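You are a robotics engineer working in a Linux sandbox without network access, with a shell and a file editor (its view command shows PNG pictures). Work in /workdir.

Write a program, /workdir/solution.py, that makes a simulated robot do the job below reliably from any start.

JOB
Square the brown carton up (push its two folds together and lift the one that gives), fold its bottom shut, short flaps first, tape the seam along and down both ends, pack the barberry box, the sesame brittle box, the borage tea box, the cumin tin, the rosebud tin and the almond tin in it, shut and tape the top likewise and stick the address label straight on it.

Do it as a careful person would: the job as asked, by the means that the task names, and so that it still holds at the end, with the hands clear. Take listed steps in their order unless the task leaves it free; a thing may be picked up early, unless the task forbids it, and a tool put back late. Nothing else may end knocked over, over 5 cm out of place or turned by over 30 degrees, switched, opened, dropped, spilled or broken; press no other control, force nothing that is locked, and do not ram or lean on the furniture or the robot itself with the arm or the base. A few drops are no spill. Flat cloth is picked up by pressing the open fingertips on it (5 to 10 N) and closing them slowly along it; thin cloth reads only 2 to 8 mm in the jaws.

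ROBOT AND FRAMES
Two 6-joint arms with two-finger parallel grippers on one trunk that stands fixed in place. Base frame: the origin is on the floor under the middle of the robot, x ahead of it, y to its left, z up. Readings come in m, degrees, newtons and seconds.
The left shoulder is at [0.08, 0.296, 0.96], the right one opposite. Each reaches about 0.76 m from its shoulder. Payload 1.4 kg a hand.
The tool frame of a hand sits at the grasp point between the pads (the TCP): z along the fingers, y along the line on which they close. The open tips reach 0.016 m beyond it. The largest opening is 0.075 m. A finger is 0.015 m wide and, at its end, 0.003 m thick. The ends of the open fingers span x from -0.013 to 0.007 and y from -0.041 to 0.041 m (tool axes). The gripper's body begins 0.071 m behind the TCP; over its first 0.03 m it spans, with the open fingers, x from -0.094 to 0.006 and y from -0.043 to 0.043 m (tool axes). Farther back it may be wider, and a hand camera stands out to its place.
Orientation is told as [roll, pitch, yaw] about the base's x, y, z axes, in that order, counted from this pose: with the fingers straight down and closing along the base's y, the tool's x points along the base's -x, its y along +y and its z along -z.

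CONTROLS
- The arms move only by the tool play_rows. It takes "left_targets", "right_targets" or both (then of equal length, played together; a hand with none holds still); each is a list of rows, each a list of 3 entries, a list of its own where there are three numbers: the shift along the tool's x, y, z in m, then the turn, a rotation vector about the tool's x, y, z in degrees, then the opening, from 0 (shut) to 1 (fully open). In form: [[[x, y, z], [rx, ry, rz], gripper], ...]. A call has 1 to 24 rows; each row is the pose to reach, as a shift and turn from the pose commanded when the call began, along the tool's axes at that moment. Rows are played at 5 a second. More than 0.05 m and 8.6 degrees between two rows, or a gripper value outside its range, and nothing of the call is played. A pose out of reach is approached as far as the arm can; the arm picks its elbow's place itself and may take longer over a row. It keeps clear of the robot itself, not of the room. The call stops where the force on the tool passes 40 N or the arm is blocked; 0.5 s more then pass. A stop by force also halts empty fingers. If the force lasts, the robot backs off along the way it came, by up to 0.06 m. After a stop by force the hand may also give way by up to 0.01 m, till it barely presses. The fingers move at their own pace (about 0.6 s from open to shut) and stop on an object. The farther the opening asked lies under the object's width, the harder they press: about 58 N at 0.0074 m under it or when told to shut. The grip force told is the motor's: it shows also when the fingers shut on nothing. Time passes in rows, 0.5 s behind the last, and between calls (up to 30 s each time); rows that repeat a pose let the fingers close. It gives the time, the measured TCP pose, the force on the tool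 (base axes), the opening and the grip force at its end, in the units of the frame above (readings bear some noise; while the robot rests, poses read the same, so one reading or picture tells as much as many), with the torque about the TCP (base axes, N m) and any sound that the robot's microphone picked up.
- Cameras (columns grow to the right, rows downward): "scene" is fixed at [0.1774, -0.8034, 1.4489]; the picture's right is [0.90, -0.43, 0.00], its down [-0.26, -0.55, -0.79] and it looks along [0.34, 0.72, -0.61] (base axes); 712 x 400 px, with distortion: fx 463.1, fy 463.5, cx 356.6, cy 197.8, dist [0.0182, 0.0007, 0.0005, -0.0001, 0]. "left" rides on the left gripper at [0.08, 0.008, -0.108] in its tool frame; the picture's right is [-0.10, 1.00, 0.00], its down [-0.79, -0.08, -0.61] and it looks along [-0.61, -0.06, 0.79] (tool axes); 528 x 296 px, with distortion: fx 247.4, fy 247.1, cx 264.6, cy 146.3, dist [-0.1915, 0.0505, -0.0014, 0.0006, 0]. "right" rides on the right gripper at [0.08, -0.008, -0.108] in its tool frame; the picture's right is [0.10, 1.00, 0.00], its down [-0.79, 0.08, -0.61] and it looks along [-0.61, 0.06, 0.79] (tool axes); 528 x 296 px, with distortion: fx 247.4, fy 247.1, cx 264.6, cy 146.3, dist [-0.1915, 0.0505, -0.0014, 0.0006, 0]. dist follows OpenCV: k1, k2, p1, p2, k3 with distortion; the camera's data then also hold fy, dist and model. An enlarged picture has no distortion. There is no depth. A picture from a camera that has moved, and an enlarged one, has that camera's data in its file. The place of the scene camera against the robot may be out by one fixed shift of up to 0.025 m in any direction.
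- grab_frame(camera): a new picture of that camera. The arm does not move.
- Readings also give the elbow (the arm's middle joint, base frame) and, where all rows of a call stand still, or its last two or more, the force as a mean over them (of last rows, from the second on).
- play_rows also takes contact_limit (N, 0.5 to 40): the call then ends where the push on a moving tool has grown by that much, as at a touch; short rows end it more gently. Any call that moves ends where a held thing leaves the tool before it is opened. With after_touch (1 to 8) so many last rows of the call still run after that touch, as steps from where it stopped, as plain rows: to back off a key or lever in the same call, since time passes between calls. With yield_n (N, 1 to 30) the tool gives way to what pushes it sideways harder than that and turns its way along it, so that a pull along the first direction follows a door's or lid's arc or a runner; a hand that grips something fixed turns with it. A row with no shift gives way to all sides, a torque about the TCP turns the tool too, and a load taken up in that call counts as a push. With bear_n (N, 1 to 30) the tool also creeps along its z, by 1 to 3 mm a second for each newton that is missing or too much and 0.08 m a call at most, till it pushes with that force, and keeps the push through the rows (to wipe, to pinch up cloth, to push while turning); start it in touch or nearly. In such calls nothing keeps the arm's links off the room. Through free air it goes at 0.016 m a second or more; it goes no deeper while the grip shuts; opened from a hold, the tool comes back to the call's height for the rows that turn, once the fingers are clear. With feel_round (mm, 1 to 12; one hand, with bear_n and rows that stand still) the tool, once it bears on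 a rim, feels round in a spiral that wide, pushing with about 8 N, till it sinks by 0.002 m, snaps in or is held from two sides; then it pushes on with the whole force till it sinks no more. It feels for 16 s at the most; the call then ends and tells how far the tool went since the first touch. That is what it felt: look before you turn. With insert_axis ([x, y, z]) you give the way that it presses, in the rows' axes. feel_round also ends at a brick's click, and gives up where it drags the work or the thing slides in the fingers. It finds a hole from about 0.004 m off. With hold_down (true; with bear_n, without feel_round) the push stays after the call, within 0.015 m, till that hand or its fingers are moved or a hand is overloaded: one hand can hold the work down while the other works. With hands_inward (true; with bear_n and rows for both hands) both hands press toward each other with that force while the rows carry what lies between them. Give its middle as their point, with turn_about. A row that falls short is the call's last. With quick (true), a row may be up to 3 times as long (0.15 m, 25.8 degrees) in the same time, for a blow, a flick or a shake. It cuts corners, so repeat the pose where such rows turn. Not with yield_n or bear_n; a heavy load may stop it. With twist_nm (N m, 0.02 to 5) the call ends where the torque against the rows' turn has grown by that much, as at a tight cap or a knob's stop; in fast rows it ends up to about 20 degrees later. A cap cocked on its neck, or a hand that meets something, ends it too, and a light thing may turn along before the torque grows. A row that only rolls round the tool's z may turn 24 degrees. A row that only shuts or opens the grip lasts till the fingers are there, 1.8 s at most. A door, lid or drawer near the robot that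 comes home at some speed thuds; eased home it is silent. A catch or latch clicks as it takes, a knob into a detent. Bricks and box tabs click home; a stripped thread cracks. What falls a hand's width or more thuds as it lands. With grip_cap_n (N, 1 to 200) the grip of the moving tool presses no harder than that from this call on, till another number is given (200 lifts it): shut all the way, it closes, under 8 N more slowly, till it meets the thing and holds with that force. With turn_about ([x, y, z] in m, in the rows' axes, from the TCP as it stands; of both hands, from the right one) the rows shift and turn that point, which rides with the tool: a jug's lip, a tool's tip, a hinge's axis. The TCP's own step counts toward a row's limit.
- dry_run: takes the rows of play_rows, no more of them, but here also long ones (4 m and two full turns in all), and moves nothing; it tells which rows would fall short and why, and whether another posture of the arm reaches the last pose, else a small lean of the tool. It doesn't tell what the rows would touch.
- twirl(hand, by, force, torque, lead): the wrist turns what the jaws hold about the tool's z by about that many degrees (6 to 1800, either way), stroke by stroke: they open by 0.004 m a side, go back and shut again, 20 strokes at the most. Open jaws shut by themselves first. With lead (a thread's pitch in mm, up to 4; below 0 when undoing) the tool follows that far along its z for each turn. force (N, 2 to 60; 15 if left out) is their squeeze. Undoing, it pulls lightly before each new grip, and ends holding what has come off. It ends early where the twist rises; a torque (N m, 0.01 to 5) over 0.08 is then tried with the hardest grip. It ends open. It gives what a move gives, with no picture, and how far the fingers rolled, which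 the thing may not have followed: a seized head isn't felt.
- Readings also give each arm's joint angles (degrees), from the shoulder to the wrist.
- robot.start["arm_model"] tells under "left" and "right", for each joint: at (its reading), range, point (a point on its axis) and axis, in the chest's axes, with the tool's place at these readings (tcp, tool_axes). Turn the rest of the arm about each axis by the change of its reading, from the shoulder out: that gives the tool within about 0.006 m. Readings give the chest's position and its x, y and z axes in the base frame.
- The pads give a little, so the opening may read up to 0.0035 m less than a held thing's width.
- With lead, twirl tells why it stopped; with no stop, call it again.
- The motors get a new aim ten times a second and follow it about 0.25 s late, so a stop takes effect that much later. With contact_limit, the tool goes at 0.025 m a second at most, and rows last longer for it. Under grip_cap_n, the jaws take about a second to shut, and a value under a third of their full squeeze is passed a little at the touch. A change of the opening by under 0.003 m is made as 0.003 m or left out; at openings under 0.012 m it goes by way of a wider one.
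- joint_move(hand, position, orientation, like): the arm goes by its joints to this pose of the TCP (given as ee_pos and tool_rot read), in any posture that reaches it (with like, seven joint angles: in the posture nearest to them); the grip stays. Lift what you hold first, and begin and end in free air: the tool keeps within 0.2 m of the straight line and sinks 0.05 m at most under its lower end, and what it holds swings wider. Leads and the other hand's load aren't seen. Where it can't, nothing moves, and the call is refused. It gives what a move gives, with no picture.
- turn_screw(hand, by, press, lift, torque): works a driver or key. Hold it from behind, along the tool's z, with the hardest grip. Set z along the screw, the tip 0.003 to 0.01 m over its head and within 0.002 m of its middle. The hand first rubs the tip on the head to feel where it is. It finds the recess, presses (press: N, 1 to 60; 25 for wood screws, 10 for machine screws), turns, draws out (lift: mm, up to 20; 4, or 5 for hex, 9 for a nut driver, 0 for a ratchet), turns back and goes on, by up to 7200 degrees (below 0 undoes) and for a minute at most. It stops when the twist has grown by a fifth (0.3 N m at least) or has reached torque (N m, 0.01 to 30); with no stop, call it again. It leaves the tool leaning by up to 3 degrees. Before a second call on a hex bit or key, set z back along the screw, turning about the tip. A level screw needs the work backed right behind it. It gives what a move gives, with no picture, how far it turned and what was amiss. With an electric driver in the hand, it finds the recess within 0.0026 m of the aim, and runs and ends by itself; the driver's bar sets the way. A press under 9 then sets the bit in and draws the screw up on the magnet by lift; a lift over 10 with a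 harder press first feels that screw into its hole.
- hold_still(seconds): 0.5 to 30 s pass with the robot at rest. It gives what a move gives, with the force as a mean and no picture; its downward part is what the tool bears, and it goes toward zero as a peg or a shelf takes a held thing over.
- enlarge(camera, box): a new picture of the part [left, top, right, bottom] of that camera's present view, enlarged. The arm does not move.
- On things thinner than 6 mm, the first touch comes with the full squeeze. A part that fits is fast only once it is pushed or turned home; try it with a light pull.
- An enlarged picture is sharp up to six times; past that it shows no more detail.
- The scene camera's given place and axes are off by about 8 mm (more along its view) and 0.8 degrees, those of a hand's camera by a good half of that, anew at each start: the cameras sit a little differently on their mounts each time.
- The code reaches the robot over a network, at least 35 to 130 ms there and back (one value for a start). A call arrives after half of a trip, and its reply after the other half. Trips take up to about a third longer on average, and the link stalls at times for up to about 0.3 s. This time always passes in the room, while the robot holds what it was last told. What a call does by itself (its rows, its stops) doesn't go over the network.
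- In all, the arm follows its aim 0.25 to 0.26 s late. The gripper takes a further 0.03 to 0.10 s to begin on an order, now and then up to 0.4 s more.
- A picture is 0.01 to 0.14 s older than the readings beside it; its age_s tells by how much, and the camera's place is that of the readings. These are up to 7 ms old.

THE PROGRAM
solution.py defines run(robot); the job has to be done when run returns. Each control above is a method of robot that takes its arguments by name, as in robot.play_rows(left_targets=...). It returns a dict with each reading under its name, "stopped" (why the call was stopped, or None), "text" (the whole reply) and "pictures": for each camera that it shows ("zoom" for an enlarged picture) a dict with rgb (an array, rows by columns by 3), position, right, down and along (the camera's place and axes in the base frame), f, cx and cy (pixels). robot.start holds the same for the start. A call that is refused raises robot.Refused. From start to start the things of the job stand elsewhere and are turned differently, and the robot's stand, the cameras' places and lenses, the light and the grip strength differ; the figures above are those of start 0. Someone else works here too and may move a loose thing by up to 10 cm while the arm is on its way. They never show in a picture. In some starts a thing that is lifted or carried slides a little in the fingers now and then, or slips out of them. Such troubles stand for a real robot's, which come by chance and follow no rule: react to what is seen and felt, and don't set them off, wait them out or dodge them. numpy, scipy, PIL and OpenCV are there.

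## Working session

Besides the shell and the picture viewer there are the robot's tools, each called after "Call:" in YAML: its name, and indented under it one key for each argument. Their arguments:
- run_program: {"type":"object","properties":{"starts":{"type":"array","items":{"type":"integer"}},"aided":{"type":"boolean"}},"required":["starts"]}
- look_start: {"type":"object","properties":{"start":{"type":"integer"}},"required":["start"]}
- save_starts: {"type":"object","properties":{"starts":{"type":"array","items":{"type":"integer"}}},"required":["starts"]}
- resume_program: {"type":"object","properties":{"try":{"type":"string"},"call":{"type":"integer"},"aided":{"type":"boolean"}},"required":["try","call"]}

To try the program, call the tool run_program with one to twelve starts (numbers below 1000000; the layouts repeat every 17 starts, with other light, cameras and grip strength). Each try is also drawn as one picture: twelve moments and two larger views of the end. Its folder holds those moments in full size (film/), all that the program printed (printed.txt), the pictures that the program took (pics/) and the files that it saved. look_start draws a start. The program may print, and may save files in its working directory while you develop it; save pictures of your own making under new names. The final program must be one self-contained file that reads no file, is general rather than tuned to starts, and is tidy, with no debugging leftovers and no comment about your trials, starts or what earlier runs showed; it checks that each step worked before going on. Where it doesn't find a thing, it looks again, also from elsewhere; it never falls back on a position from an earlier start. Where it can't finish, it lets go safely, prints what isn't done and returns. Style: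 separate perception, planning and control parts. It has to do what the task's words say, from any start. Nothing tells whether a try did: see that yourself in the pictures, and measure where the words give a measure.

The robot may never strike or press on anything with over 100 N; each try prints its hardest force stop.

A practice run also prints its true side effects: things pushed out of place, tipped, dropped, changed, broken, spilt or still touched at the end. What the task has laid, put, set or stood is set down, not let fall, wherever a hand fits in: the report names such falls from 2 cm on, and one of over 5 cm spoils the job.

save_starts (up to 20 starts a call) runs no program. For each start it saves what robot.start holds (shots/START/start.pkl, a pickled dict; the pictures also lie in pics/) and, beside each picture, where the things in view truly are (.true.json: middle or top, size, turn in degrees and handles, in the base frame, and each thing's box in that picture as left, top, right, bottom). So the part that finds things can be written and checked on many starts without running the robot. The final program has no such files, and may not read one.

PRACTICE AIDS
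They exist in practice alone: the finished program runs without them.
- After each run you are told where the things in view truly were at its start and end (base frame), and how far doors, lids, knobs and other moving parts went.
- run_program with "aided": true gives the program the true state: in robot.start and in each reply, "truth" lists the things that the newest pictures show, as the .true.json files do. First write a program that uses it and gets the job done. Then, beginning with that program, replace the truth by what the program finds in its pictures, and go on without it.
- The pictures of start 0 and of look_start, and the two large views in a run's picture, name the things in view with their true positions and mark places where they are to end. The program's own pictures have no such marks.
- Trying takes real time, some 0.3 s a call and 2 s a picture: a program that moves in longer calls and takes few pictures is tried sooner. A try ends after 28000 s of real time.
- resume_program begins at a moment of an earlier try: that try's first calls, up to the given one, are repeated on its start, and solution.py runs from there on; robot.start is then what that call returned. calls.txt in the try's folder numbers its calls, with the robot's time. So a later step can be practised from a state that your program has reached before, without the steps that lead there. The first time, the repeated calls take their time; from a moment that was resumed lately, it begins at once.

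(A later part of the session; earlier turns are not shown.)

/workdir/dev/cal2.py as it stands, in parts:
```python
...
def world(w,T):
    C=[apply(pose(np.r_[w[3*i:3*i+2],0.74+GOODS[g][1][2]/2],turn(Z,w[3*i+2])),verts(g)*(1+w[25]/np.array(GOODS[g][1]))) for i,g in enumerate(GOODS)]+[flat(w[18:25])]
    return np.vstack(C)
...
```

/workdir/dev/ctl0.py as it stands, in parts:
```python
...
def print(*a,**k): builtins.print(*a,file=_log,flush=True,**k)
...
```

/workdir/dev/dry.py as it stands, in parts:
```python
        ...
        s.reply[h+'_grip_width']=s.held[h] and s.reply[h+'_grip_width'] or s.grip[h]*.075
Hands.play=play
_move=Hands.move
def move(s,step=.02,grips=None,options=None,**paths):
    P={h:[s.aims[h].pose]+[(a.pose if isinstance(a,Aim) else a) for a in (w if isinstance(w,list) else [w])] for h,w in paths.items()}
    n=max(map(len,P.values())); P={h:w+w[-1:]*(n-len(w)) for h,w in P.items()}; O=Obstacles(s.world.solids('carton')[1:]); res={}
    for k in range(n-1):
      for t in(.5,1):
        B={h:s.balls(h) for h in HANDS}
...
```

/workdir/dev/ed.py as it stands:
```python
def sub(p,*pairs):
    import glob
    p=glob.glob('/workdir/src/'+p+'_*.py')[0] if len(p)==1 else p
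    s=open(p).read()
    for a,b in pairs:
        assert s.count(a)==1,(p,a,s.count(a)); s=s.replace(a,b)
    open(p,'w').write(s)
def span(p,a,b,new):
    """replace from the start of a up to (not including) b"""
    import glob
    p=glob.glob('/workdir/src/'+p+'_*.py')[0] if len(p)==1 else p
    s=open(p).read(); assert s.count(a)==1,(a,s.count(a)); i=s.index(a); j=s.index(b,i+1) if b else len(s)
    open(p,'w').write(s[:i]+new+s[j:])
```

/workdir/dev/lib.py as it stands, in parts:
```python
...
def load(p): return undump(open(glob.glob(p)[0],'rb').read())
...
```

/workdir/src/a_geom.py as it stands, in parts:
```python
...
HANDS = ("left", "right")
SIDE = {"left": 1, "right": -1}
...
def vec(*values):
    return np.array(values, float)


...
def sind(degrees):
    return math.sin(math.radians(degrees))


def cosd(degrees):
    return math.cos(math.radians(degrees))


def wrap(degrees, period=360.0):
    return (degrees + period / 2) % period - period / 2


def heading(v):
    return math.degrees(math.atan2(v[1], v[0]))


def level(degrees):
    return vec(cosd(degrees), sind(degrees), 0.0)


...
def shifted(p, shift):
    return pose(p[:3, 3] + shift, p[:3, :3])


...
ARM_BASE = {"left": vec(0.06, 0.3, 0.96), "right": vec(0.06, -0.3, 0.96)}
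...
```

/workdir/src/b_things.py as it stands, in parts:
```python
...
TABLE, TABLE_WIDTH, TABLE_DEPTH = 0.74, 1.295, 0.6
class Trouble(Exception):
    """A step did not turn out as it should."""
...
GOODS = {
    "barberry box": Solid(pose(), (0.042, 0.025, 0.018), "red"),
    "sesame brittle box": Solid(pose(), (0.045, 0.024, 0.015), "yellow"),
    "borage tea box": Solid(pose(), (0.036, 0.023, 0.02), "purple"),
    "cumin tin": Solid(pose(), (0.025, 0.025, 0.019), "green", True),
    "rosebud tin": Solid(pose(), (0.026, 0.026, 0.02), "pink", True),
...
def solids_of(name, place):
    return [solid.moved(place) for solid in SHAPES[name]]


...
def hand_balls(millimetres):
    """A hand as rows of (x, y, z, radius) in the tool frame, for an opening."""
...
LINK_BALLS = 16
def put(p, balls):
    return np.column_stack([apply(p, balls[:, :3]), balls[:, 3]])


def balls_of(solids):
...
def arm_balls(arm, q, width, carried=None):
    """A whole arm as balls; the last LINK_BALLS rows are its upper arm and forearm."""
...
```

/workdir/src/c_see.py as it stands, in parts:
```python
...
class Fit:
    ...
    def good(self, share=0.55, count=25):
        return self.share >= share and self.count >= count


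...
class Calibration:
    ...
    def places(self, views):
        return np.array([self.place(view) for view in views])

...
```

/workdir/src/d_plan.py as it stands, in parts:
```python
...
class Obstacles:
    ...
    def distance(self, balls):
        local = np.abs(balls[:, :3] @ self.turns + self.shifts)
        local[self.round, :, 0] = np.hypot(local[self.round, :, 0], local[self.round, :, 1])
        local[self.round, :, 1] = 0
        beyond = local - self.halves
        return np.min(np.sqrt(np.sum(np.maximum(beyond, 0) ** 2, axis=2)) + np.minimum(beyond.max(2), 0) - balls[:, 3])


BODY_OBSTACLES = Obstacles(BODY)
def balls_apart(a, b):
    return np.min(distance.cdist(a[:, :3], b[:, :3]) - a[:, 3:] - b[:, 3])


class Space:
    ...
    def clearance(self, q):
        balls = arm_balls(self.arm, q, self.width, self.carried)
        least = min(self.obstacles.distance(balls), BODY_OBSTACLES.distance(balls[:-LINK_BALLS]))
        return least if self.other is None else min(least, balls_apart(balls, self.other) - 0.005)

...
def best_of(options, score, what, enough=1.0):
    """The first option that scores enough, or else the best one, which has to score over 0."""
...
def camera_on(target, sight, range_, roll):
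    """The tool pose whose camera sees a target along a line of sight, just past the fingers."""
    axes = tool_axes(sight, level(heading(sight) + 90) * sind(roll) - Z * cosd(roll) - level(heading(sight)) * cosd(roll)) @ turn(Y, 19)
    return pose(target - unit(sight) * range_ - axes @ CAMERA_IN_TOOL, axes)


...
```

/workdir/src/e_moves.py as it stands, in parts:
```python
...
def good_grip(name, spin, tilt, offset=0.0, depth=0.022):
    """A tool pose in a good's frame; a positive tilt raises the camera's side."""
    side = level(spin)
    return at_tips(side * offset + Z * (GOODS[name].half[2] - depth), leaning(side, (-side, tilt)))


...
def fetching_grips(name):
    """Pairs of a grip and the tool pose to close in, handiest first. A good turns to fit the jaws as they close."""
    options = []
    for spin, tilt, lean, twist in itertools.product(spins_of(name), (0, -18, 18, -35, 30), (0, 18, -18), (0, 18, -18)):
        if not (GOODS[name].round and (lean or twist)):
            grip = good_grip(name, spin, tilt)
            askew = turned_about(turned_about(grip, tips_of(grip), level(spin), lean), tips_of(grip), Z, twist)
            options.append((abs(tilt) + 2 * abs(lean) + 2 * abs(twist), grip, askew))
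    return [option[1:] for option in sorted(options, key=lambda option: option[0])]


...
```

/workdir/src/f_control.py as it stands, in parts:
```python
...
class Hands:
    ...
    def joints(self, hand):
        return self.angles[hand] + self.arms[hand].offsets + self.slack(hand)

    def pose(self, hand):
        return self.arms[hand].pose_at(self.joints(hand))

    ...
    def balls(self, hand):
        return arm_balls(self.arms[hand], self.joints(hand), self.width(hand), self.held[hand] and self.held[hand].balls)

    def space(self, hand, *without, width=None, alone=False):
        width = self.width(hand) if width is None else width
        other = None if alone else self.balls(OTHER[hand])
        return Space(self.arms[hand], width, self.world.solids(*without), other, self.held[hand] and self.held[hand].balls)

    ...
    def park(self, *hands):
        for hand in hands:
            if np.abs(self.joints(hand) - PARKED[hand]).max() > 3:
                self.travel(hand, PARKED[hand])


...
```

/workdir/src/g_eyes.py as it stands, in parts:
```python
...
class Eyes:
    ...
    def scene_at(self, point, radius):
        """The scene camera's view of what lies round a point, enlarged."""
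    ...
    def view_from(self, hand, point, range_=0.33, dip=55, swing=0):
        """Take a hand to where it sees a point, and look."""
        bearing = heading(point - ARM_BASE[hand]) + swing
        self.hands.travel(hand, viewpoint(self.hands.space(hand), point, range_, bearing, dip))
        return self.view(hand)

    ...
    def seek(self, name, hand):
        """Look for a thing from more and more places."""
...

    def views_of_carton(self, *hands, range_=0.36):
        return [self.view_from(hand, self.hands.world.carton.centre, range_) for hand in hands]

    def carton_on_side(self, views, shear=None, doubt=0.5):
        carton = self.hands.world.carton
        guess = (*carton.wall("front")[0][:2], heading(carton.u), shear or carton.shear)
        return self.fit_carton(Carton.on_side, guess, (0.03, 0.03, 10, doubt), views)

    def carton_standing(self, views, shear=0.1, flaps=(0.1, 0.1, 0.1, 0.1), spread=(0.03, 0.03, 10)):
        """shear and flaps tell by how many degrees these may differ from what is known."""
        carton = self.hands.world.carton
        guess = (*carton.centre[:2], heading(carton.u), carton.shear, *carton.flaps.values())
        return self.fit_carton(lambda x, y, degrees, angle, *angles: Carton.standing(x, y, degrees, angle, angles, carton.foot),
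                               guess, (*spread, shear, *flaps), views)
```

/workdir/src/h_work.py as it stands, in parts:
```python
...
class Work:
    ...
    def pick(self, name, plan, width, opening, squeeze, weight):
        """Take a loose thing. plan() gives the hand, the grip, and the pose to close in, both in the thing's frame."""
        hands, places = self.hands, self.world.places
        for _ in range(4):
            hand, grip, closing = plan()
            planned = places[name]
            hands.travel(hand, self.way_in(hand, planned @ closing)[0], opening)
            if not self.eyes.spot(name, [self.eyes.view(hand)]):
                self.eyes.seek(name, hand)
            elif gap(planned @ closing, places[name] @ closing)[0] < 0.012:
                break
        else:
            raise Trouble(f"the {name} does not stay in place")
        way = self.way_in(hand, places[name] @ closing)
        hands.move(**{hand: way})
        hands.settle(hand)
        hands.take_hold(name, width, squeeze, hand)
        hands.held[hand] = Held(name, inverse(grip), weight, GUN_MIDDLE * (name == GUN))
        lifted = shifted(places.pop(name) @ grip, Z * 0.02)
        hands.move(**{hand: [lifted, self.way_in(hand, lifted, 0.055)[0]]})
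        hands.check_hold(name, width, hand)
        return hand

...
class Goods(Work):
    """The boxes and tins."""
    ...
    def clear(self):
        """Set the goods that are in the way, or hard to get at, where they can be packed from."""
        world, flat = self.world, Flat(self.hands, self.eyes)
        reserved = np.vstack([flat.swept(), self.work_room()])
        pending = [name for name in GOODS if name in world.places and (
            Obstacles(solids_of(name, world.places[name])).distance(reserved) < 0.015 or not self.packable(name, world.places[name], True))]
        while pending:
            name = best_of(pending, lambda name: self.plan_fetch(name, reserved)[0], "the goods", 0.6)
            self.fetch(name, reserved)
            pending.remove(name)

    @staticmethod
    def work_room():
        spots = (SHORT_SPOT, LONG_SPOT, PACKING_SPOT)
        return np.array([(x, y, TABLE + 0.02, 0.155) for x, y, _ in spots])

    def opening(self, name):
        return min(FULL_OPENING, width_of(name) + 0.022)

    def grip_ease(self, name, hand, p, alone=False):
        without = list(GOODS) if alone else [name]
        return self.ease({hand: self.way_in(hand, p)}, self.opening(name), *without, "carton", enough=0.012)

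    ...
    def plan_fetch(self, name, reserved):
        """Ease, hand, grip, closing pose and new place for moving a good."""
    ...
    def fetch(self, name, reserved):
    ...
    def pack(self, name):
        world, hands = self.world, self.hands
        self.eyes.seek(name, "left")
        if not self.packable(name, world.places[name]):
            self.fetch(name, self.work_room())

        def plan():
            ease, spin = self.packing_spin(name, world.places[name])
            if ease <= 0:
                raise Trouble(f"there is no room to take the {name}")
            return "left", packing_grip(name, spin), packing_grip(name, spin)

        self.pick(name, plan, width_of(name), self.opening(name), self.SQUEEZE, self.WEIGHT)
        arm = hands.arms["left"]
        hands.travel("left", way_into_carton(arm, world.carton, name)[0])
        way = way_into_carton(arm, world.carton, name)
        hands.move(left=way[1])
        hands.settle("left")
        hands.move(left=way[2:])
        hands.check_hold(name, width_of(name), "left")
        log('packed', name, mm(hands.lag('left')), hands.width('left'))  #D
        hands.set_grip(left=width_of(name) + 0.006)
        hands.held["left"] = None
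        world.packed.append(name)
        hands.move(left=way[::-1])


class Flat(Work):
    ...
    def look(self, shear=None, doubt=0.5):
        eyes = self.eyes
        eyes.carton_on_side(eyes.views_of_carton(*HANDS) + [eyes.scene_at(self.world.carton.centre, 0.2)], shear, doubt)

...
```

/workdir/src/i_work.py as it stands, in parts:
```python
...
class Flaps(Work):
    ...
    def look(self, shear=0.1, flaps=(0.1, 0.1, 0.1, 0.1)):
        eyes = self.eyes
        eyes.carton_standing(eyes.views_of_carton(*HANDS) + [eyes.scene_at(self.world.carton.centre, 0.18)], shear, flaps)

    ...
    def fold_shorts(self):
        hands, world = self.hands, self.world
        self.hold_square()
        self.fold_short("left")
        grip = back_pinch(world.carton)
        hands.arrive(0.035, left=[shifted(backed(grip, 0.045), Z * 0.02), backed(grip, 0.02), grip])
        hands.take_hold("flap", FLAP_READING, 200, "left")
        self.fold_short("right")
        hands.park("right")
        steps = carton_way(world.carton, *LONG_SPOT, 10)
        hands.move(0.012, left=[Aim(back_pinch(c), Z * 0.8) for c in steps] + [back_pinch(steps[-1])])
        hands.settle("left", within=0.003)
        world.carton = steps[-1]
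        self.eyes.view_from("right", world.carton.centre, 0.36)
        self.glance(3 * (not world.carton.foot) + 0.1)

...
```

```bash
cd /workdir; python3 - <<'E'
exec(open('dev/ed.py').read())
sub('h',('''        self.eyes.seek(name, "left")
        if not self.packable''','''        hands.park("right")
        self.eyes.seek(name, "left")
        if not self.packable'''))
E
cat > dev/dry2.sh <<'E'
#!/bin/bash
cd /workdir; export OMP_NUM_THREADS=1 OPENBLAS_NUM_THREADS=1
python3 dev/dry.py $1 $2 0 1 2 3 4 5 6 7 8 > /tmp/d1.txt 2>&1 &
python3 dev/dry.py $1 $2 9 10 11 12 13 14 15 16 > /tmp/d2.txt 2>&1; wait; cat /tmp/d1.txt /tmp/d2.txt | cut -c1-420
E
chmod +x dev/dry2.sh; timeout 570 dev/dry2.sh 1 24
```

```text
0 1s calls 19   FAIL 2 make room: the left hand cannot reach where it is needed @clear:68>fetch:128>pick:39>move:32>move:115>order:107   2: fetch:128>pick:39 lreach -51
1 4s calls 43   FAIL 2 make room: the left hand cannot reach where it is needed @clear:68>fetch:128>pick:39>move:32>move:115>order:107   2: fetch:128>pick:39 lreach -43
2 1s calls 19   FAIL 2 make room: the left hand cannot reach where it is needed @clear:68>fetch:128>pick:39>move:32>move:115>order:107   2: fetch:128>pick:39 lreach -60
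3 16s calls 190   7: tape:247 arms 7   FAIL 8 turn the carton over: the right hand cannot reach where it is needed @turn_over:285>clamp:274>arrive:173>travel:159>order:107
4 27s calls 409   7: tape:247 arms 7   8: turn_over:289 rreach 1   19: tape:247 arms 7   FAIL 22 stick the label on: there is no room for taking the label @stick:312>best_of:132
5 2s calls 19   FAIL 2 make room: the left hand cannot reach where it is needed @clear:68>fetch:128>pick:39>move:32>move:115>order:107   2: fetch:128>pick:39 lreach -62
6 6s calls 41   FAIL 2 make room: there is no room for the goods @clear:67>best_of:132
7 27s calls 431   7: tape:247 arms 7   19: tape:247 arms 7   FAIL 22 stick the label on: the right hand cannot reach where it is needed @stick:328>move:32>move:115>order:107   22: stick:327 rreach -4; stick:328 rreach -7
8 2s calls 27   FAIL 2 make room: the left hand cannot reach where it is needed @clear:68>fetch:128>pick:39>move:32>move:115>order:107   2: fetch:128>pick:39 lreach -59
9 2s calls 33   FAIL 2 make room: there is no room for the goods @clear:67>best_of:132
10 14s calls 174   7: tape:247 arms 7   FAIL 8 turn the carton over: the right hand cannot reach where it is needed @turn_over:285>clamp:274>arrive:173>travel:159>order:107
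11 23s calls 417   7: tape:247 arms 7   8: turn_over:289 lreach 0   19: tape:247 arms 7   FAIL 22 stick the label on: there is no room for taking the label @stick:312>best_of:132
12 2s calls 11   FAIL 2 make room: the left hand cannot reach where it is needed @clear:68>fetch:128>pick:39>move:32>move:115>order:107   2: fetch:128>pick:39 lreach -18
13 27s calls 439   7: tape:247 arms 7   8: turn_over:289 rreach 1   19: tape:247 arms 7   22: stick:320 arms 4
14 2s calls 25   FAIL 2 make room: there is no room for the goods @clear:67>best_of:132
15 4s calls 51   FAIL 4 stand the carton up: the right hand cannot reach where it is needed @stand_up:293>arrive:173>travel:159>order:107
16 2s calls 11   FAIL 2 make room: the left hand cannot reach where it is needed @clear:68>fetch:128>pick:39>move:32>move:115>order:107   2: fetch:128>pick:39 lreach -30
```

```bash
cd /workdir; python3 - <<'E'
exec(open('dev/ed.py').read())
sub('h',("lifted = shifted(places.pop(name) @ grip, Z * 0.02)","lifted = shifted(places.pop(name) @ closing, Z * 0.02)"))
E
V=fetch,slide timeout 570 dev/dry2.sh 1 5
```

```text
    fetch barberry box left 1.0 [0.39  0.525] 0.05
    fetch sesame brittle box left 0.9582974437950421 [0.515 0.45 ] 0.048
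    fetch rosebud tin left 1.0 [0.365 0.3  ] 0.052
    fetch almond tin left 0.8569197127135109 [0.49  0.575] 0.054
    fetch borage tea box left 0.5561717181106874 [0.59  0.375] 0.046
    slide 7 ((25, 25), (20, 20), -0.11) [0.445 0.14  0.742]
0 17s calls 92
    fetch barberry box left 1.0 [0.415 0.425] 0.05
    fetch borage tea box left 1.0 [0.365 0.525] 0.046
    fetch cumin tin left 1.0 [0.39 0.3 ] 0.05
    fetch almond tin left 1.0 [0.49  0.525] 0.054
    fetch sesame brittle box left 0.2681398348467813 [0.59  0.425] 0.048
    slide 7 ((38, 12), (0, 0), 0) [0.46  0.06  0.742]
1 10s calls 92
    fetch sesame brittle box left 1.0 [0.34  0.575] 0.048
    fetch borage tea box left 1.0 [0.49 0.5 ] 0.046
    fetch almond tin left 1.0 [0.315 0.475] 0.054
2 6s calls 65
    fetch barberry box left 1.0 [0.34  0.525] 0.05
    fetch borage tea box left 1.0 [0.49  0.475] 0.046
    fetch almond tin left 1.0 [0.515 0.325] 0.054
    slide 7 ((38, 38), (0, 0), -0.04) [0.445 0.04  0.742]
3 15s calls 76
    fetch sesame brittle box left 1.0 [0.265 0.625] 0.048
    fetch borage tea box left 1.0 [0.54  0.475] 0.046
    slide 7 ((38, 38), (0, 0), -0.04) [0.445 0.1   0.742]
4 15s calls 68
    fetch barberry box left 1.0 [0.365 0.525] 0.05
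    fetch sesame brittle box left 1.0 [0.34  0.325] 0.048
    fetch borage tea box left 1.0 [0.515 0.5  ] 0.046
    fetch almond tin left 0.877982437689778 [0.49  0.325] 0.054
    slide 7 ((38, 25), (0, 20), 0) [0.445 0.04  0.742]
5 14s calls 84
    fetch sesame brittle box left 1.0 [0.39 0.55] 0.048
    fetch borage tea box left 1.0 [0.49  0.425] 0.046
    fetch cumin tin left 0.7032320112724921 [0.49  0.575] 0.05
    fetch rosebud tin left 1.0 [0.59  0.375] 0.052
6 7s calls 41   FAIL 2 make room: there is no room for the goods @clear:67>best_of:132
    fetch borage tea box left 1.0 [0.29 0.6 ] 0.046
    fetch cumin tin left 1.0 [0.465 0.475] 0.05
    fetch almond tin left 1.0 [0.54  0.375] 0.054
    slide 7 ((38, 38), (0, 0), 0.04) [0.445 0.1   0.742]
7 15s calls 76
    fetch barberry box left 1.0 [0.39  0.625] 0.05
    fetch sesame brittle box left 1.0 [0.515 0.475] 0.048
    fetch borage tea box left 1.0 [0.39 0.3 ] 0.046
8 3s calls 33   FAIL 2 make room: there is no room for the goods @clear:67>best_of:132
    fetch barberry box left 1.0 [0.415 0.4  ] 0.05
    fetch sesame brittle box left 0.8019780395202792 [0.365 0.55 ] 0.048
    fetch borage tea box left 1.0 [0.54 0.35] 0.046
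9 2s calls 33   FAIL 2 make room: there is no room for the goods @clear:67>best_of:132
    fetch cumin tin left 1.0 [0.29 0.6 ] 0.05
    slide 7 ((38, 12), (20, 0), -0.04) [0.445 0.1   0.742]
10 11s calls 60
    fetch sesame brittle box left 0.8398485392945974 [0.265 0.675] 0.048
    fetch borage tea box left 0.9365777742035029 [0.39  0.475] 0.046
    slide 7 ((38, 38), (0, 0), 0) [0.46  0.18  0.742]
11 11s calls 68
    fetch borage tea box left 1.0 [0.415 0.425] 0.046
    fetch cumin tin left 1.0 [0.39 0.55] 0.05
    fetch rosebud tin left 1.0 [0.515 0.45 ] 0.052
    fetch sesame brittle box left 0.11766772257298949 [0.515 0.575] 0.048
12 6s calls 41   FAIL 2 make room: there is no room for the goods @clear:67>best_of:132   2: fetch:128>pick:39 lreach 1
    fetch barberry box left 1.0 [0.365 0.525] 0.05
    fetch sesame brittle box left 1.0 [0.515 0.5  ] 0.048
    slide 7 ((38, 38), (0, 0), 0) [0.445 0.08  0.742]
13 10s calls 68
    fetch barberry box left 1.0 [0.44 0.35] 0.05
    fetch sesame brittle box left 1.0 [0.39  0.475] 0.048
14 3s calls 25   FAIL 2 make room: there is no room for the goods @clear:67>best_of:132
    fetch borage tea box left 0.7757447781229777 [0.54  0.375] 0.046
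    fetch cumin tin left 1.0 [0.44  0.325] 0.05
15 5s calls 51   FAIL 4 stand the carton up: the right hand cannot reach where it is needed @stand_up:293>arrive:173>travel:159>order:107
    fetch barberry box left 0.7073593149599464 [0.39  0.475] 0.05
    fetch sesame brittle box left 1.0 [0.365 0.325] 0.048
    fetch rosebud tin left 1.0 [0.54  0.475] 0.052
    fetch borage tea box left 0.7732551050723014 [0.59  0.325] 0.046
    fetch almond tin left 1.0 [0.44  0.325] 0.054
    slide 7 ((38, 25), (0, 20), -0.04) [0.46  0.04  0.742]
16 13s calls 92
```

```bash
cd /workdir; cat > /tmp/a1.py <<'E'
exec(open('dev/lib.py').read())
for n in (6,8,9,12,14,1,0):
  H,E=load(f'/tmp/dry{n}_2.pkl')[:2]; W=H.world; G=Goods(H,E)
  for name in GOODS:
    P=W.places[name]; best=[]
    for hand in HANDS:
      e=[(G.grip_ease(name,hand,P@c,True),i) for i,(g,c) in enumerate(fetching_grips(name))]
      best.append(max(e,key=lambda x:x[0]))
    if max(best)[0]<.9:
      r=P[:3,3]-ARM_BASE['left']; print(n,name,np.round(P[:2,3],3),'r',round(np.linalg.norm(r[:2]),3),'skew',round(wrap(heading(P[:3,0])-heading(r),180)),np.round(best,2).tolist(), 'card',round(Obstacles(W.fixed[1:]).distance(balls_of(solids_of(name,P))),3), max(H.arms['left'].joints(P@c)[1] for g,c in fetching_grips(name)).round())
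E
python3 /tmp/a1.py; grep -n "def find_tall_things" -A32 src/c_see.py
```

```text
6 almond tin [0.712 0.416] r 0.662 skew -8 [[-2.08, 47.0], [-27.18, 38.0]] card 0.107 -20.0
431:def find_tall_things(points, table):
432-    """A box round the featured things that stand high at the back of the table."""
433-    high = points[(points[:, 2] > TABLE + 0.09) & (points[:, 2] < TABLE + 0.5) & (points[:, 0] > 0.55) & (points[:, 0] < 1.1)]
434-    high = high[depth_inside(table, high[:, :2]) > -0.05]
435-    if len(high) < 30:
436-        return []
437-    keep = np.ones(len(high), bool)
438-    for tolerance in (0.05, 0.02, 0.01, 0.005):
439-        middle = np.median(high[keep], axis=0)
440-        normal = np.linalg.svd(high[keep] - high[keep].mean(0), full_matrices=False)[2][2]
441-        keep = np.abs((high - middle) @ normal) <= max(tolerance, np.median(np.abs((high - middle) @ normal)))
442-    normal *= np.sign(normal[0])
443-    across = unit(cross(Z, normal))
444-    face = pose(high[keep].mean(0), np.column_stack([normal, across, cross(normal, across)]))
445-    low, top = np.percentile(apply(inverse(face), high[keep]), (0.5, 99.5), axis=0)
446-    return [slab((-0.008, low[1] - 0.05, -0.4), (0.2, top[1] + 0.05, top[2] + 0.04)).moved(face)]Traceback (most recent call last):
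  File "/tmp/a1.py", line 10, in <module>
    r=P[:3,3]-ARM_BASE['left']; print(n,name,np.round(P[:2,3],3),'r',round(np.linalg.norm(r[:2]),3),'skew',round(wrap(heading(P[:3,0])-heading(r),180)),np.round(best,2).tolist(), 'card',round(Obstacles(W.fixed[1:]).distance(balls_of(solids_of(name,P))),3), max(H.arms['left'].joints(P@c)[1] for g,c in fetching_grips(name)).round())
                                                                                                                                                                                                                                                                 ^^^^^^^^^^^^^^^^^^^^^^^^^^^^^^^^^^^^^^^^^^^^^^^^^^^^^^^^^^^^^^^^^^^^^^^^
AttributeError: 'float' object has no attribute 'round'
```

```bash
cd /workdir; sed -i 's/ max(H.arms\[.left.\].joints(P@c)\[1\] for g,c in fetching_grips(name)).round())/ round(max(H.arms["left"].joints(P@c)[1] for g,c in fetching_grips(name))))/' /tmp/a1.py; python3 /tmp/a1.py
```

```text
6 almond tin [0.712 0.416] r 0.662 skew -8 [[-2.08, 47.0], [-27.18, 38.0]] card 0.107 -20
8 almond tin [0.707 0.404] r 0.655 skew -8 [[-1.14, 54.0], [-26.01, 38.0]] card 0.067 -10
9 almond tin [0.704 0.153] r 0.661 skew 6 [[-1.29, 54.0], [-9.64, 37.0]] card 0.043 -12
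12 sesame brittle box [0.723 0.365] r 0.666 skew -66 [[0.12, 84.0], [-27.45, 77.0]] card 0.009 2
12 almond tin [0.688 0.515] r 0.664 skew -17 [[-1.5, 38.0], [-33.91, 38.0]] card 0.176 -14
1 sesame brittle box [0.687 0.102] r 0.658 skew 37 [[0.27, 48.0], [-3.18, 75.0]] card 0.01 4
0 borage tea box [0.673 0.054] r 0.661 skew 35 [[0.56, 48.0], [-2.1, 75.0]] card 0.035 7
```

```bash
cd /workdir; python3 - <<'E'
exec(open('dev/ed.py').read())
sub('e',("(0, -18, 18, -35, 30), (0, 18, -18)","(0, -18, 18, -35, 30, -47), (0, 18, -18)"),("grip = good_grip(name, spin, tilt)\n","grip = good_grip(name, spin, tilt, 0.006 * sind(tilt))\n"))
sub('dev/dry.py',("Hands.play=play\n","""Hands.play=play
_order=Hands.order
def order(s,h,aim):
    try: return _order(s,h,aim)
    except Trouble as e: raise Trouble(f'{e} q={np.round(s.arms[h].joints(aim.pose)[0])} m={s.arms[h].joints(aim.pose)[1]:.0f} p={np.round(aim.pose[:3,3],2)} from {np.round(s.joints(h))}')
Hands.order=order
"""))
E
python3 dev/dry.py 4 5 15; timeout 570 dev/dry2.sh 1 10
```

```text
15 4s calls 1   FAIL 4 stand the carton up: the right hand cannot reach where it is needed q=[ -74.  -16.   50.  -58.  -77. -179.] m=-58 p=[-0.12 -0.29  1.52] from [27. 24. 70. 70. 15. 23.] @stand_up:293>arrive:173>travel:159>order:20
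0 28s calls 230   7: tape:247 arms 7
1 18s calls 230   7: tape:247 arms 7
2 13s calls 179   7: tape:247 arms 7   FAIL 8 turn the carton over: the right hand cannot reach where it is needed q=[-80. -40. 113. 174.  71. 135.] m=-83 p=[ 0.22 -0.27  1.22] from [ 63.   4.  96.  58. -31. -64.] @turn_over:285>clamp:274>arrive:173>travel:159>order:20
3 21s calls 190   7: tape:247 arms 7   FAIL 8 turn the carton over: the right hand cannot reach where it is needed q=[-81. -40. 114. 176.  69. 134.] m=-88 p=[ 0.21 -0.26  1.23] from [ 62.   4.  96.  55. -30. -66.] @turn_over:285>clamp:274>arrive:173>travel:159>order:20
4 26s calls 206   7: tape:247 arms 7   8: turn_over:289 rreach 1
5 23s calls 222   7: tape:247 arms 7
6 20s calls 214   7: tape:247 arms 7   FAIL 8 turn the carton over: the right hand cannot reach where it is needed q=[-79. -40. 114. 174.  72. 135.] m=-85 p=[ 0.22 -0.27  1.23] from [ 63.   3.  97.  57. -31. -65.] @turn_over:285>clamp:274>arrive:173>travel:159>order:20
7 22s calls 214   7: tape:247 arms 7
8 20s calls 222   7: tape:247 arms 7
9 22s calls 222   7: tape:247 arms 7   8: turn_over:289 rreach 2
10 19s calls 174   7: tape:247 arms 7   FAIL 8 turn the carton over: the right hand cannot reach where it is needed q=[-81. -40. 115. 178.  71. 132.] m=-94 p=[ 0.2  -0.26  1.23] from [ 60.   4.  98.  53. -30. -68.] @turn_over:285>clamp:274>arrive:173>travel:159>order:20
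11 20s calls 214   7: tape:247 arms 7   8: turn_over:289 lreach 0
12 6s calls 41   FAIL 2 make room: there is no room for the goods @clear:67>best_of:132
13 17s calls 206   7: tape:247 arms 7   8: turn_over:289 rreach 1
14 25s calls 190   7: tape:247 arms 7   FAIL 8 turn the carton over: the right hand cannot reach where it is needed q=[-78. -40. 114. 174.  73. 136.] m=-86 p=[ 0.23 -0.27  1.22] from [ 64.   3.  97.  57. -32. -64.] @turn_over:285>clamp:274>arrive:173>travel:159>order:20
15 5s calls 51   FAIL 4 stand the carton up: the right hand cannot reach where it is needed q=[ -74.  -16.   50.  -58.  -77. -179.] m=-58 p=[-0.12 -0.29  1.52] from [27. 24. 70. 70. 15. 23.] @stand_up:293>arrive:173>travel:159>order:20
16 19s calls 206   7: tape:247 arms 7   FAIL 8 turn the carton over: the right hand cannot reach where it is needed q=[-80. -40. 113. 175.  70. 134.] m=-85 p=[ 0.22 -0.26  1.22] from [ 63.   3.  96.  57. -31. -65.] @turn_over:285>clamp:274>arrive:173>travel:159>order:20
```

```bash
cd /workdir; cat > /tmp/a1.py <<'E'
exec(open('dev/lib.py').read())
H,E=load(f'/tmp/dry2_8.pkl')[:2]; W=H.world
for c in ((.455,0,.87),(.43,0,.87),(.42,.08,.8),(.445,.1,.75),(.445,.2,.75)):
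 for rng,dip in ((.36,55),(.33,45),(.3,55)):
  for sw in (0,15,30):
    o=[];B=[]
    for h in HANDS:
        sp=H.space(h,alone=True); b=heading(vec(*c)-ARM_BASE[h])-SIDE[h]*sw
        p=camera_on(vec(*c),level(b)*cosd(dip)-Z*sind(dip),rng,0); q,m=H.arms[h].joints(p); B.append(arm_balls(H.arms[h],q,.04))
        o.append(f'{np.round(q)} m{m:.0f} c{sp.clearance(q)*1e3:.0f}')
    if c[2]>.8 and c[0]>.44 or sw==15: print(c,rng,dip,sw,*o,round(balls_apart(*B)*1e3))
E
python3 /tmp/a1.py
```

```text
(0.455, 0, 0.87) 0.36 55 0 [-37.  40.  24. 101.  -1.   0.] m-12 c147 [38. 37. 30. 98.  1.  0.] m-8 c147 -28
(0.455, 0, 0.87) 0.36 55 15 [-33.  46.  14. 106.  -6.  18.] m-18 c146 [ 34.  41.  23. 102.   6. -18.] m-12 c148 2
(0.455, 0, 0.87) 0.36 55 30 [-30.  47.  14. 108. -10.  36.] m-19 c138 [ 30.  46.  14. 108.  10. -36.] m-18 c143 18
(0.455, 0, 0.87) 0.33 45 0 [-37.  13.  77.  64.  -1.   0.] m24 c105 [38. 12. 78. 64.  0.  1.] m26 c106 2
(0.455, 0, 0.87) 0.33 45 15 [-31.  16.  74.  67. -10.  19.] m22 c105 [ 32.  14.  76.  67.   9. -19.] m24 c110 29
(0.455, 0, 0.87) 0.33 45 30 [-26.  22.  65.  74. -17.  38.] m15 c105 [ 26.  21.  67.  73.  17. -38.] m17 c110 62
(0.455, 0, 0.87) 0.3 55 0 [-37.  41.  36.  88.  -1.   0.] m1 c98 [38. 39. 40. 86.  0.  0.] m4 c98 -55
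(0.455, 0, 0.87) 0.3 55 15 [-34.  43.  33.  90.  -5.  17.] m-2 c98 [ 35.  40.  38.  88.   5. -16.] m2 c98 -39
(0.455, 0, 0.87) 0.3 55 30 [-32.  53.  14. 101. -10.  34.] m-13 c97 [ 33.  47.  26.  96.   9. -33.] m-5 c98 -16
(0.43, 0, 0.87) 0.36 55 15 [-34.  32.  38.  95.  -6.  19.] m-7 c147 [ 35.  30.  41.  95.   6. -18.] m-4 c151 4
(0.43, 0, 0.87) 0.33 45 15 [-32.  11.  80.  66. -10.  20.] m23 c107 [ 33.  10.  81.  66.  10. -19.] m25 c114 33
(0.43, 0, 0.87) 0.3 55 15 [-36.  34.  47.  84.  -5.  17.] m4 c98 [ 37.  32.  50.  83.   5. -16.] m7 c98 -40
(0.42, 0.08, 0.8) 0.36 55 15 [-26.  10.  86.  70.  -6.  19.] m19 c93 [ 43.  35.  51.  80.   6. -17.] m11 c77 3
(0.42, 0.08, 0.8) 0.33 45 15 [-24.  -2. 110.  49. -10.  21.] m40 c70 [ 41.  19.  86.  52.   9. -18.] m39 c35 33
(0.42, 0.08, 0.8) 0.3 55 15 [-28.  16.  89.  60.  -5.  17.] m29 c35 [ 45.  41.  52.  72.   5. -16.] m18 c28 -40
(0.445, 0.1, 0.75) 0.36 55 15 [-23.  12.  95.  59.  -6.  19.] m30 c51 [ 43.  41.  53.  72.   6. -17.] m19 c27 1
(0.445, 0.1, 0.75) 0.33 45 15 [-20.   2. 117.  37. -10.  20.] m51 c47 [ 41.  27.  87.  43.   9. -18.] m47 c-1 28
(0.445, 0.1, 0.75) 0.3 55 15 [-25.  20.  96.  50.  -5.  17.] m39 c6 [ 44.  50.  49.  67.   5. -16.] m23 c-0 -39
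(0.445, 0.2, 0.75) 0.36 55 15 [-10.   4. 104.  58.  -6.  19.] m31 c107 [ 50.  64.  14.  88.   6. -17.] m-37 c10 18
(0.445, 0.2, 0.75) 0.33 45 15 [ -7.  -6. 125.  38. -10.  21.] m50 c83 [ 48.  46.  55.  55.   9. -17.] m33 c-1 20
(0.445, 0.2, 0.75) 0.3 55 15 [-12.  13. 106.  47.  -5.  17.] m41 c85 [ 51.  70.  14.  82.   5. -16.] m-47 c-2 2
```

```bash
cd /workdir; python3 - <<'E'
exec(open('dev/ed.py').read())
sub('d',("        least = min(self.obstacles.distance(balls), BODY_OBSTACLES.distance(balls[:-LINK_BALLS]))\n","""        wrist_out = (balls[-LINK_BALLS - 3, :3] - ARM_BASE[self.arm.hand]) @ level(q[0])
        least = min(self.obstacles.distance(balls), BODY_OBSTACLES.distance(balls[:-LINK_BALLS]), wrist_out - 0.04)
"""))
span('g',"    def views_of_carton(","    def carton_on_side(",'''    def views_of_carton(self):
        """A view from each hand in turn, and one from the scene camera with both hands away."""
        views, centre = [], self.hands.world.carton.centre
        self.hands.park("right")
        for hand in HANDS:
            views.append(self.view_from(hand, centre, 0.36, 50))
            self.hands.park(hand)
        return views + [self.scene_at(centre, 0.19)]

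''')
sub('h',("eyes.carton_on_side(eyes.views_of_carton(*HANDS) + [eyes.scene_at(self.world.carton.centre, 0.2)], shear, doubt)","eyes.carton_on_side(eyes.views_of_carton(), shear, doubt)"))
sub('i',("eyes.carton_standing(eyes.views_of_carton(*HANDS) + [eyes.scene_at(self.world.carton.centre, 0.18)], shear, flaps)","eyes.carton_standing(eyes.views_of_carton(), shear, flaps)"))
E
cat > /tmp/a1.py <<'E'
exec(open('dev/lib.py').read())
H,E=load(f'/tmp/dry12_2.pkl')[:2]; W=H.world; G=Goods(H,E)
for name in GOODS:
    P=W.places[name]; e=[(G.grip_ease(name,'left',P@c,True),G.grip_ease(name,'left',P@c),i) for i,(g,c) in enumerate(fetching_grips(name))]
    print(name,P[:2,3],max(e))
E
python3 /tmp/a1.py; V=fetch python3 dev/dry.py 2 3 12
```

```text
barberry box [0.3799 0.2842] (1.0, 1.0, 107)
sesame brittle box [0.7231 0.3647] (1.0, -1.8548731602754889, 102)
borage tea box [0.6905 0.1558] (1.0, 1.0, 103)
cumin tin [0.5913 0.4465] (1.0, 1.0, 67)
rosebud tin [0.5191 0.3137] (1.0, 1.0, 69)
almond tin [0.688  0.5154] (1.0, 1.0, 66)
    fetch borage tea box left 1.0 [0.415 0.425] 0.046
    fetch cumin tin left 1.0 [0.39 0.55] 0.05
    fetch sesame brittle box left 1.0 [0.515 0.525] 0.048
    fetch rosebud tin left 1.0 [0.54 0.4 ] 0.052
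12 5s calls 32   FAIL 2 make room: there is no room for the goods @clear:67>best_of:133
```

```bash
cd /workdir; python3 - <<'E'
exec(open('dev/ed.py').read())
span('h',"        while pending:","    @staticmethod\n    def work_room",'''        pending.sort(key=lambda name: -np.linalg.norm(world.places[name][:3, 3] - ARM_BASE["left"]))
        needed = {name: self.hand_room(name) for name in pending}

        def kept_free(name):
            return np.vstack([reserved] + [needed[other] for other in pending if other != name])

        while pending:
            name = best_of(pending, lambda name: self.plan_fetch(name, kept_free(name))[0], "the goods", 0.6)
            self.fetch(name, kept_free(name))
            pending.remove(name)

    def hand_room(self, name):
        """Balls that fill the room which the left hand needs near the table to take a good."""
        poses = [self.world.places[name] @ closing for _, closing in fetching_grips(name)]
        p = best_of(poses, lambda p: max(1e-3, self.grip_ease(name, "left", p, True)), f"the {name}", 0.7)
        balls = put(p, hand_balls(75))
        return balls[balls[:, 2] - balls[:, 3] < TABLE + 0.06]

''')
E
timeout 570 dev/dry2.sh 1 24
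```

```text
0 43s calls 490   7: tape:247 arms 7   19: tape:247 arms 7
1 30s calls 490   7: tape:247 arms 7   19: tape:247 arms 7
2 21s calls 460   7: tape:247 arms 7   19: tape:247 arms 7   22: stick:327 rreach 0; stick:328 rreach -2
3 29s calls 443   7: tape:247 arms 7   19: tape:247 arms 7   FAIL 22 stick the label on: there is no room for taking the label @stick:312>best_of:133
4 31s calls 436   7: tape:247 arms 7   8: turn_over:289 rreach 1   19: tape:247 arms 7   FAIL 22 stick the label on: there is no room for taking the label @stick:312>best_of:133
5 35s calls 249   7: tape:247 arms 7   FAIL 11 pack the almond tin: the left arm finds no way @pack:158>pick:26>travel:156
6 30s calls 499   7: tape:247 arms 7   19: tape:247 arms 7
7 37s calls 458   7: tape:247 arms 7   19: tape:247 arms 7   FAIL 22 stick the label on: the right hand cannot reach where it is needed q=[ 67.  12. 138. -16. -43. 124.] m=-7 p=[0.31 0.06 0.9 ] from [ 65.  22. 138. -28. -41. 121.] @stick:328>move:37>move:115>order:20   22: stick:327 rreach -4; stick:328 rreach -7
8 34s calls 482   7: tape:247 arms 7   19: tape:247 arms 7   22: stick:327 rreach 1; stick:328 rreach -1
9 40s calls 482   7: tape:247 arms 7   8: turn_over:289 rreach 2   19: tape:247 arms 7   22: stick:327 rreach -2; stick:328 rreach -4
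10 30s calls 449   7: tape:247 arms 7   8: turn_over:285>clamp:276 rreach 2; turn_over:285>clamp:278 rreach 2; turn_over:285>clamp:279 rreach 1; turn_over:289 rreach -2   19: tape:247 arms 7
11 26s calls 445   7: tape:247 arms 7   8: turn_over:289 lreach 0   19: tape:247 arms 7   FAIL 22 stick the label on: there is no room for taking the label @stick:312>best_of:133
12 29s calls 490   7: tape:247 arms 7   19: tape:247 arms 7   22: stick:328 rreach 0
13 30s calls 466   7: tape:247 arms 7   8: turn_over:289 rreach 1   19: tape:247 arms 7
14 35s calls 457   7: tape:247 arms 7   8: turn_over:289 lreach 1   19: tape:247 arms 7   FAIL 22 stick the label on: the right hand cannot reach where it is needed q=[ 68.  13. 138. -16. -43. 124.] m=-4 p=[0.31 0.06 0.9 ] from [ 65.  23. 137. -28. -41. 122.] @stick:328>move:37>move:115>order:20   22: stick:327 rreach -2; stick:328 rreach -4
15 24s calls 435   7: tape:247 arms 7   19: tape:247 arms 7   FAIL 22 stick the label on: the right hand cannot reach where it is needed q=[ 65.  22. 138. -26. -41. 122.] m=-7 p=[0.33 0.06 0.86] from [ 56.  30. 126. -27. -34. 115.] @stick:327>move:37>move:115>order:20   22: stick:325 rreach 0; stick:327 rreach -7
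16 35s calls 473   7: tape:247 arms 7   19: tape:247 arms 7   FAIL 22 stick the label on: the right hand cannot reach where it is needed q=[ 67.  12. 137. -16. -42. 123.] m=-6 p=[0.31 0.06 0.9 ] from [ 64.  23. 137. -27. -40. 121.] @stick:328>move:37>move:115>order:20   22: stick:327 rreach -4; stick:328 rreach -6
```

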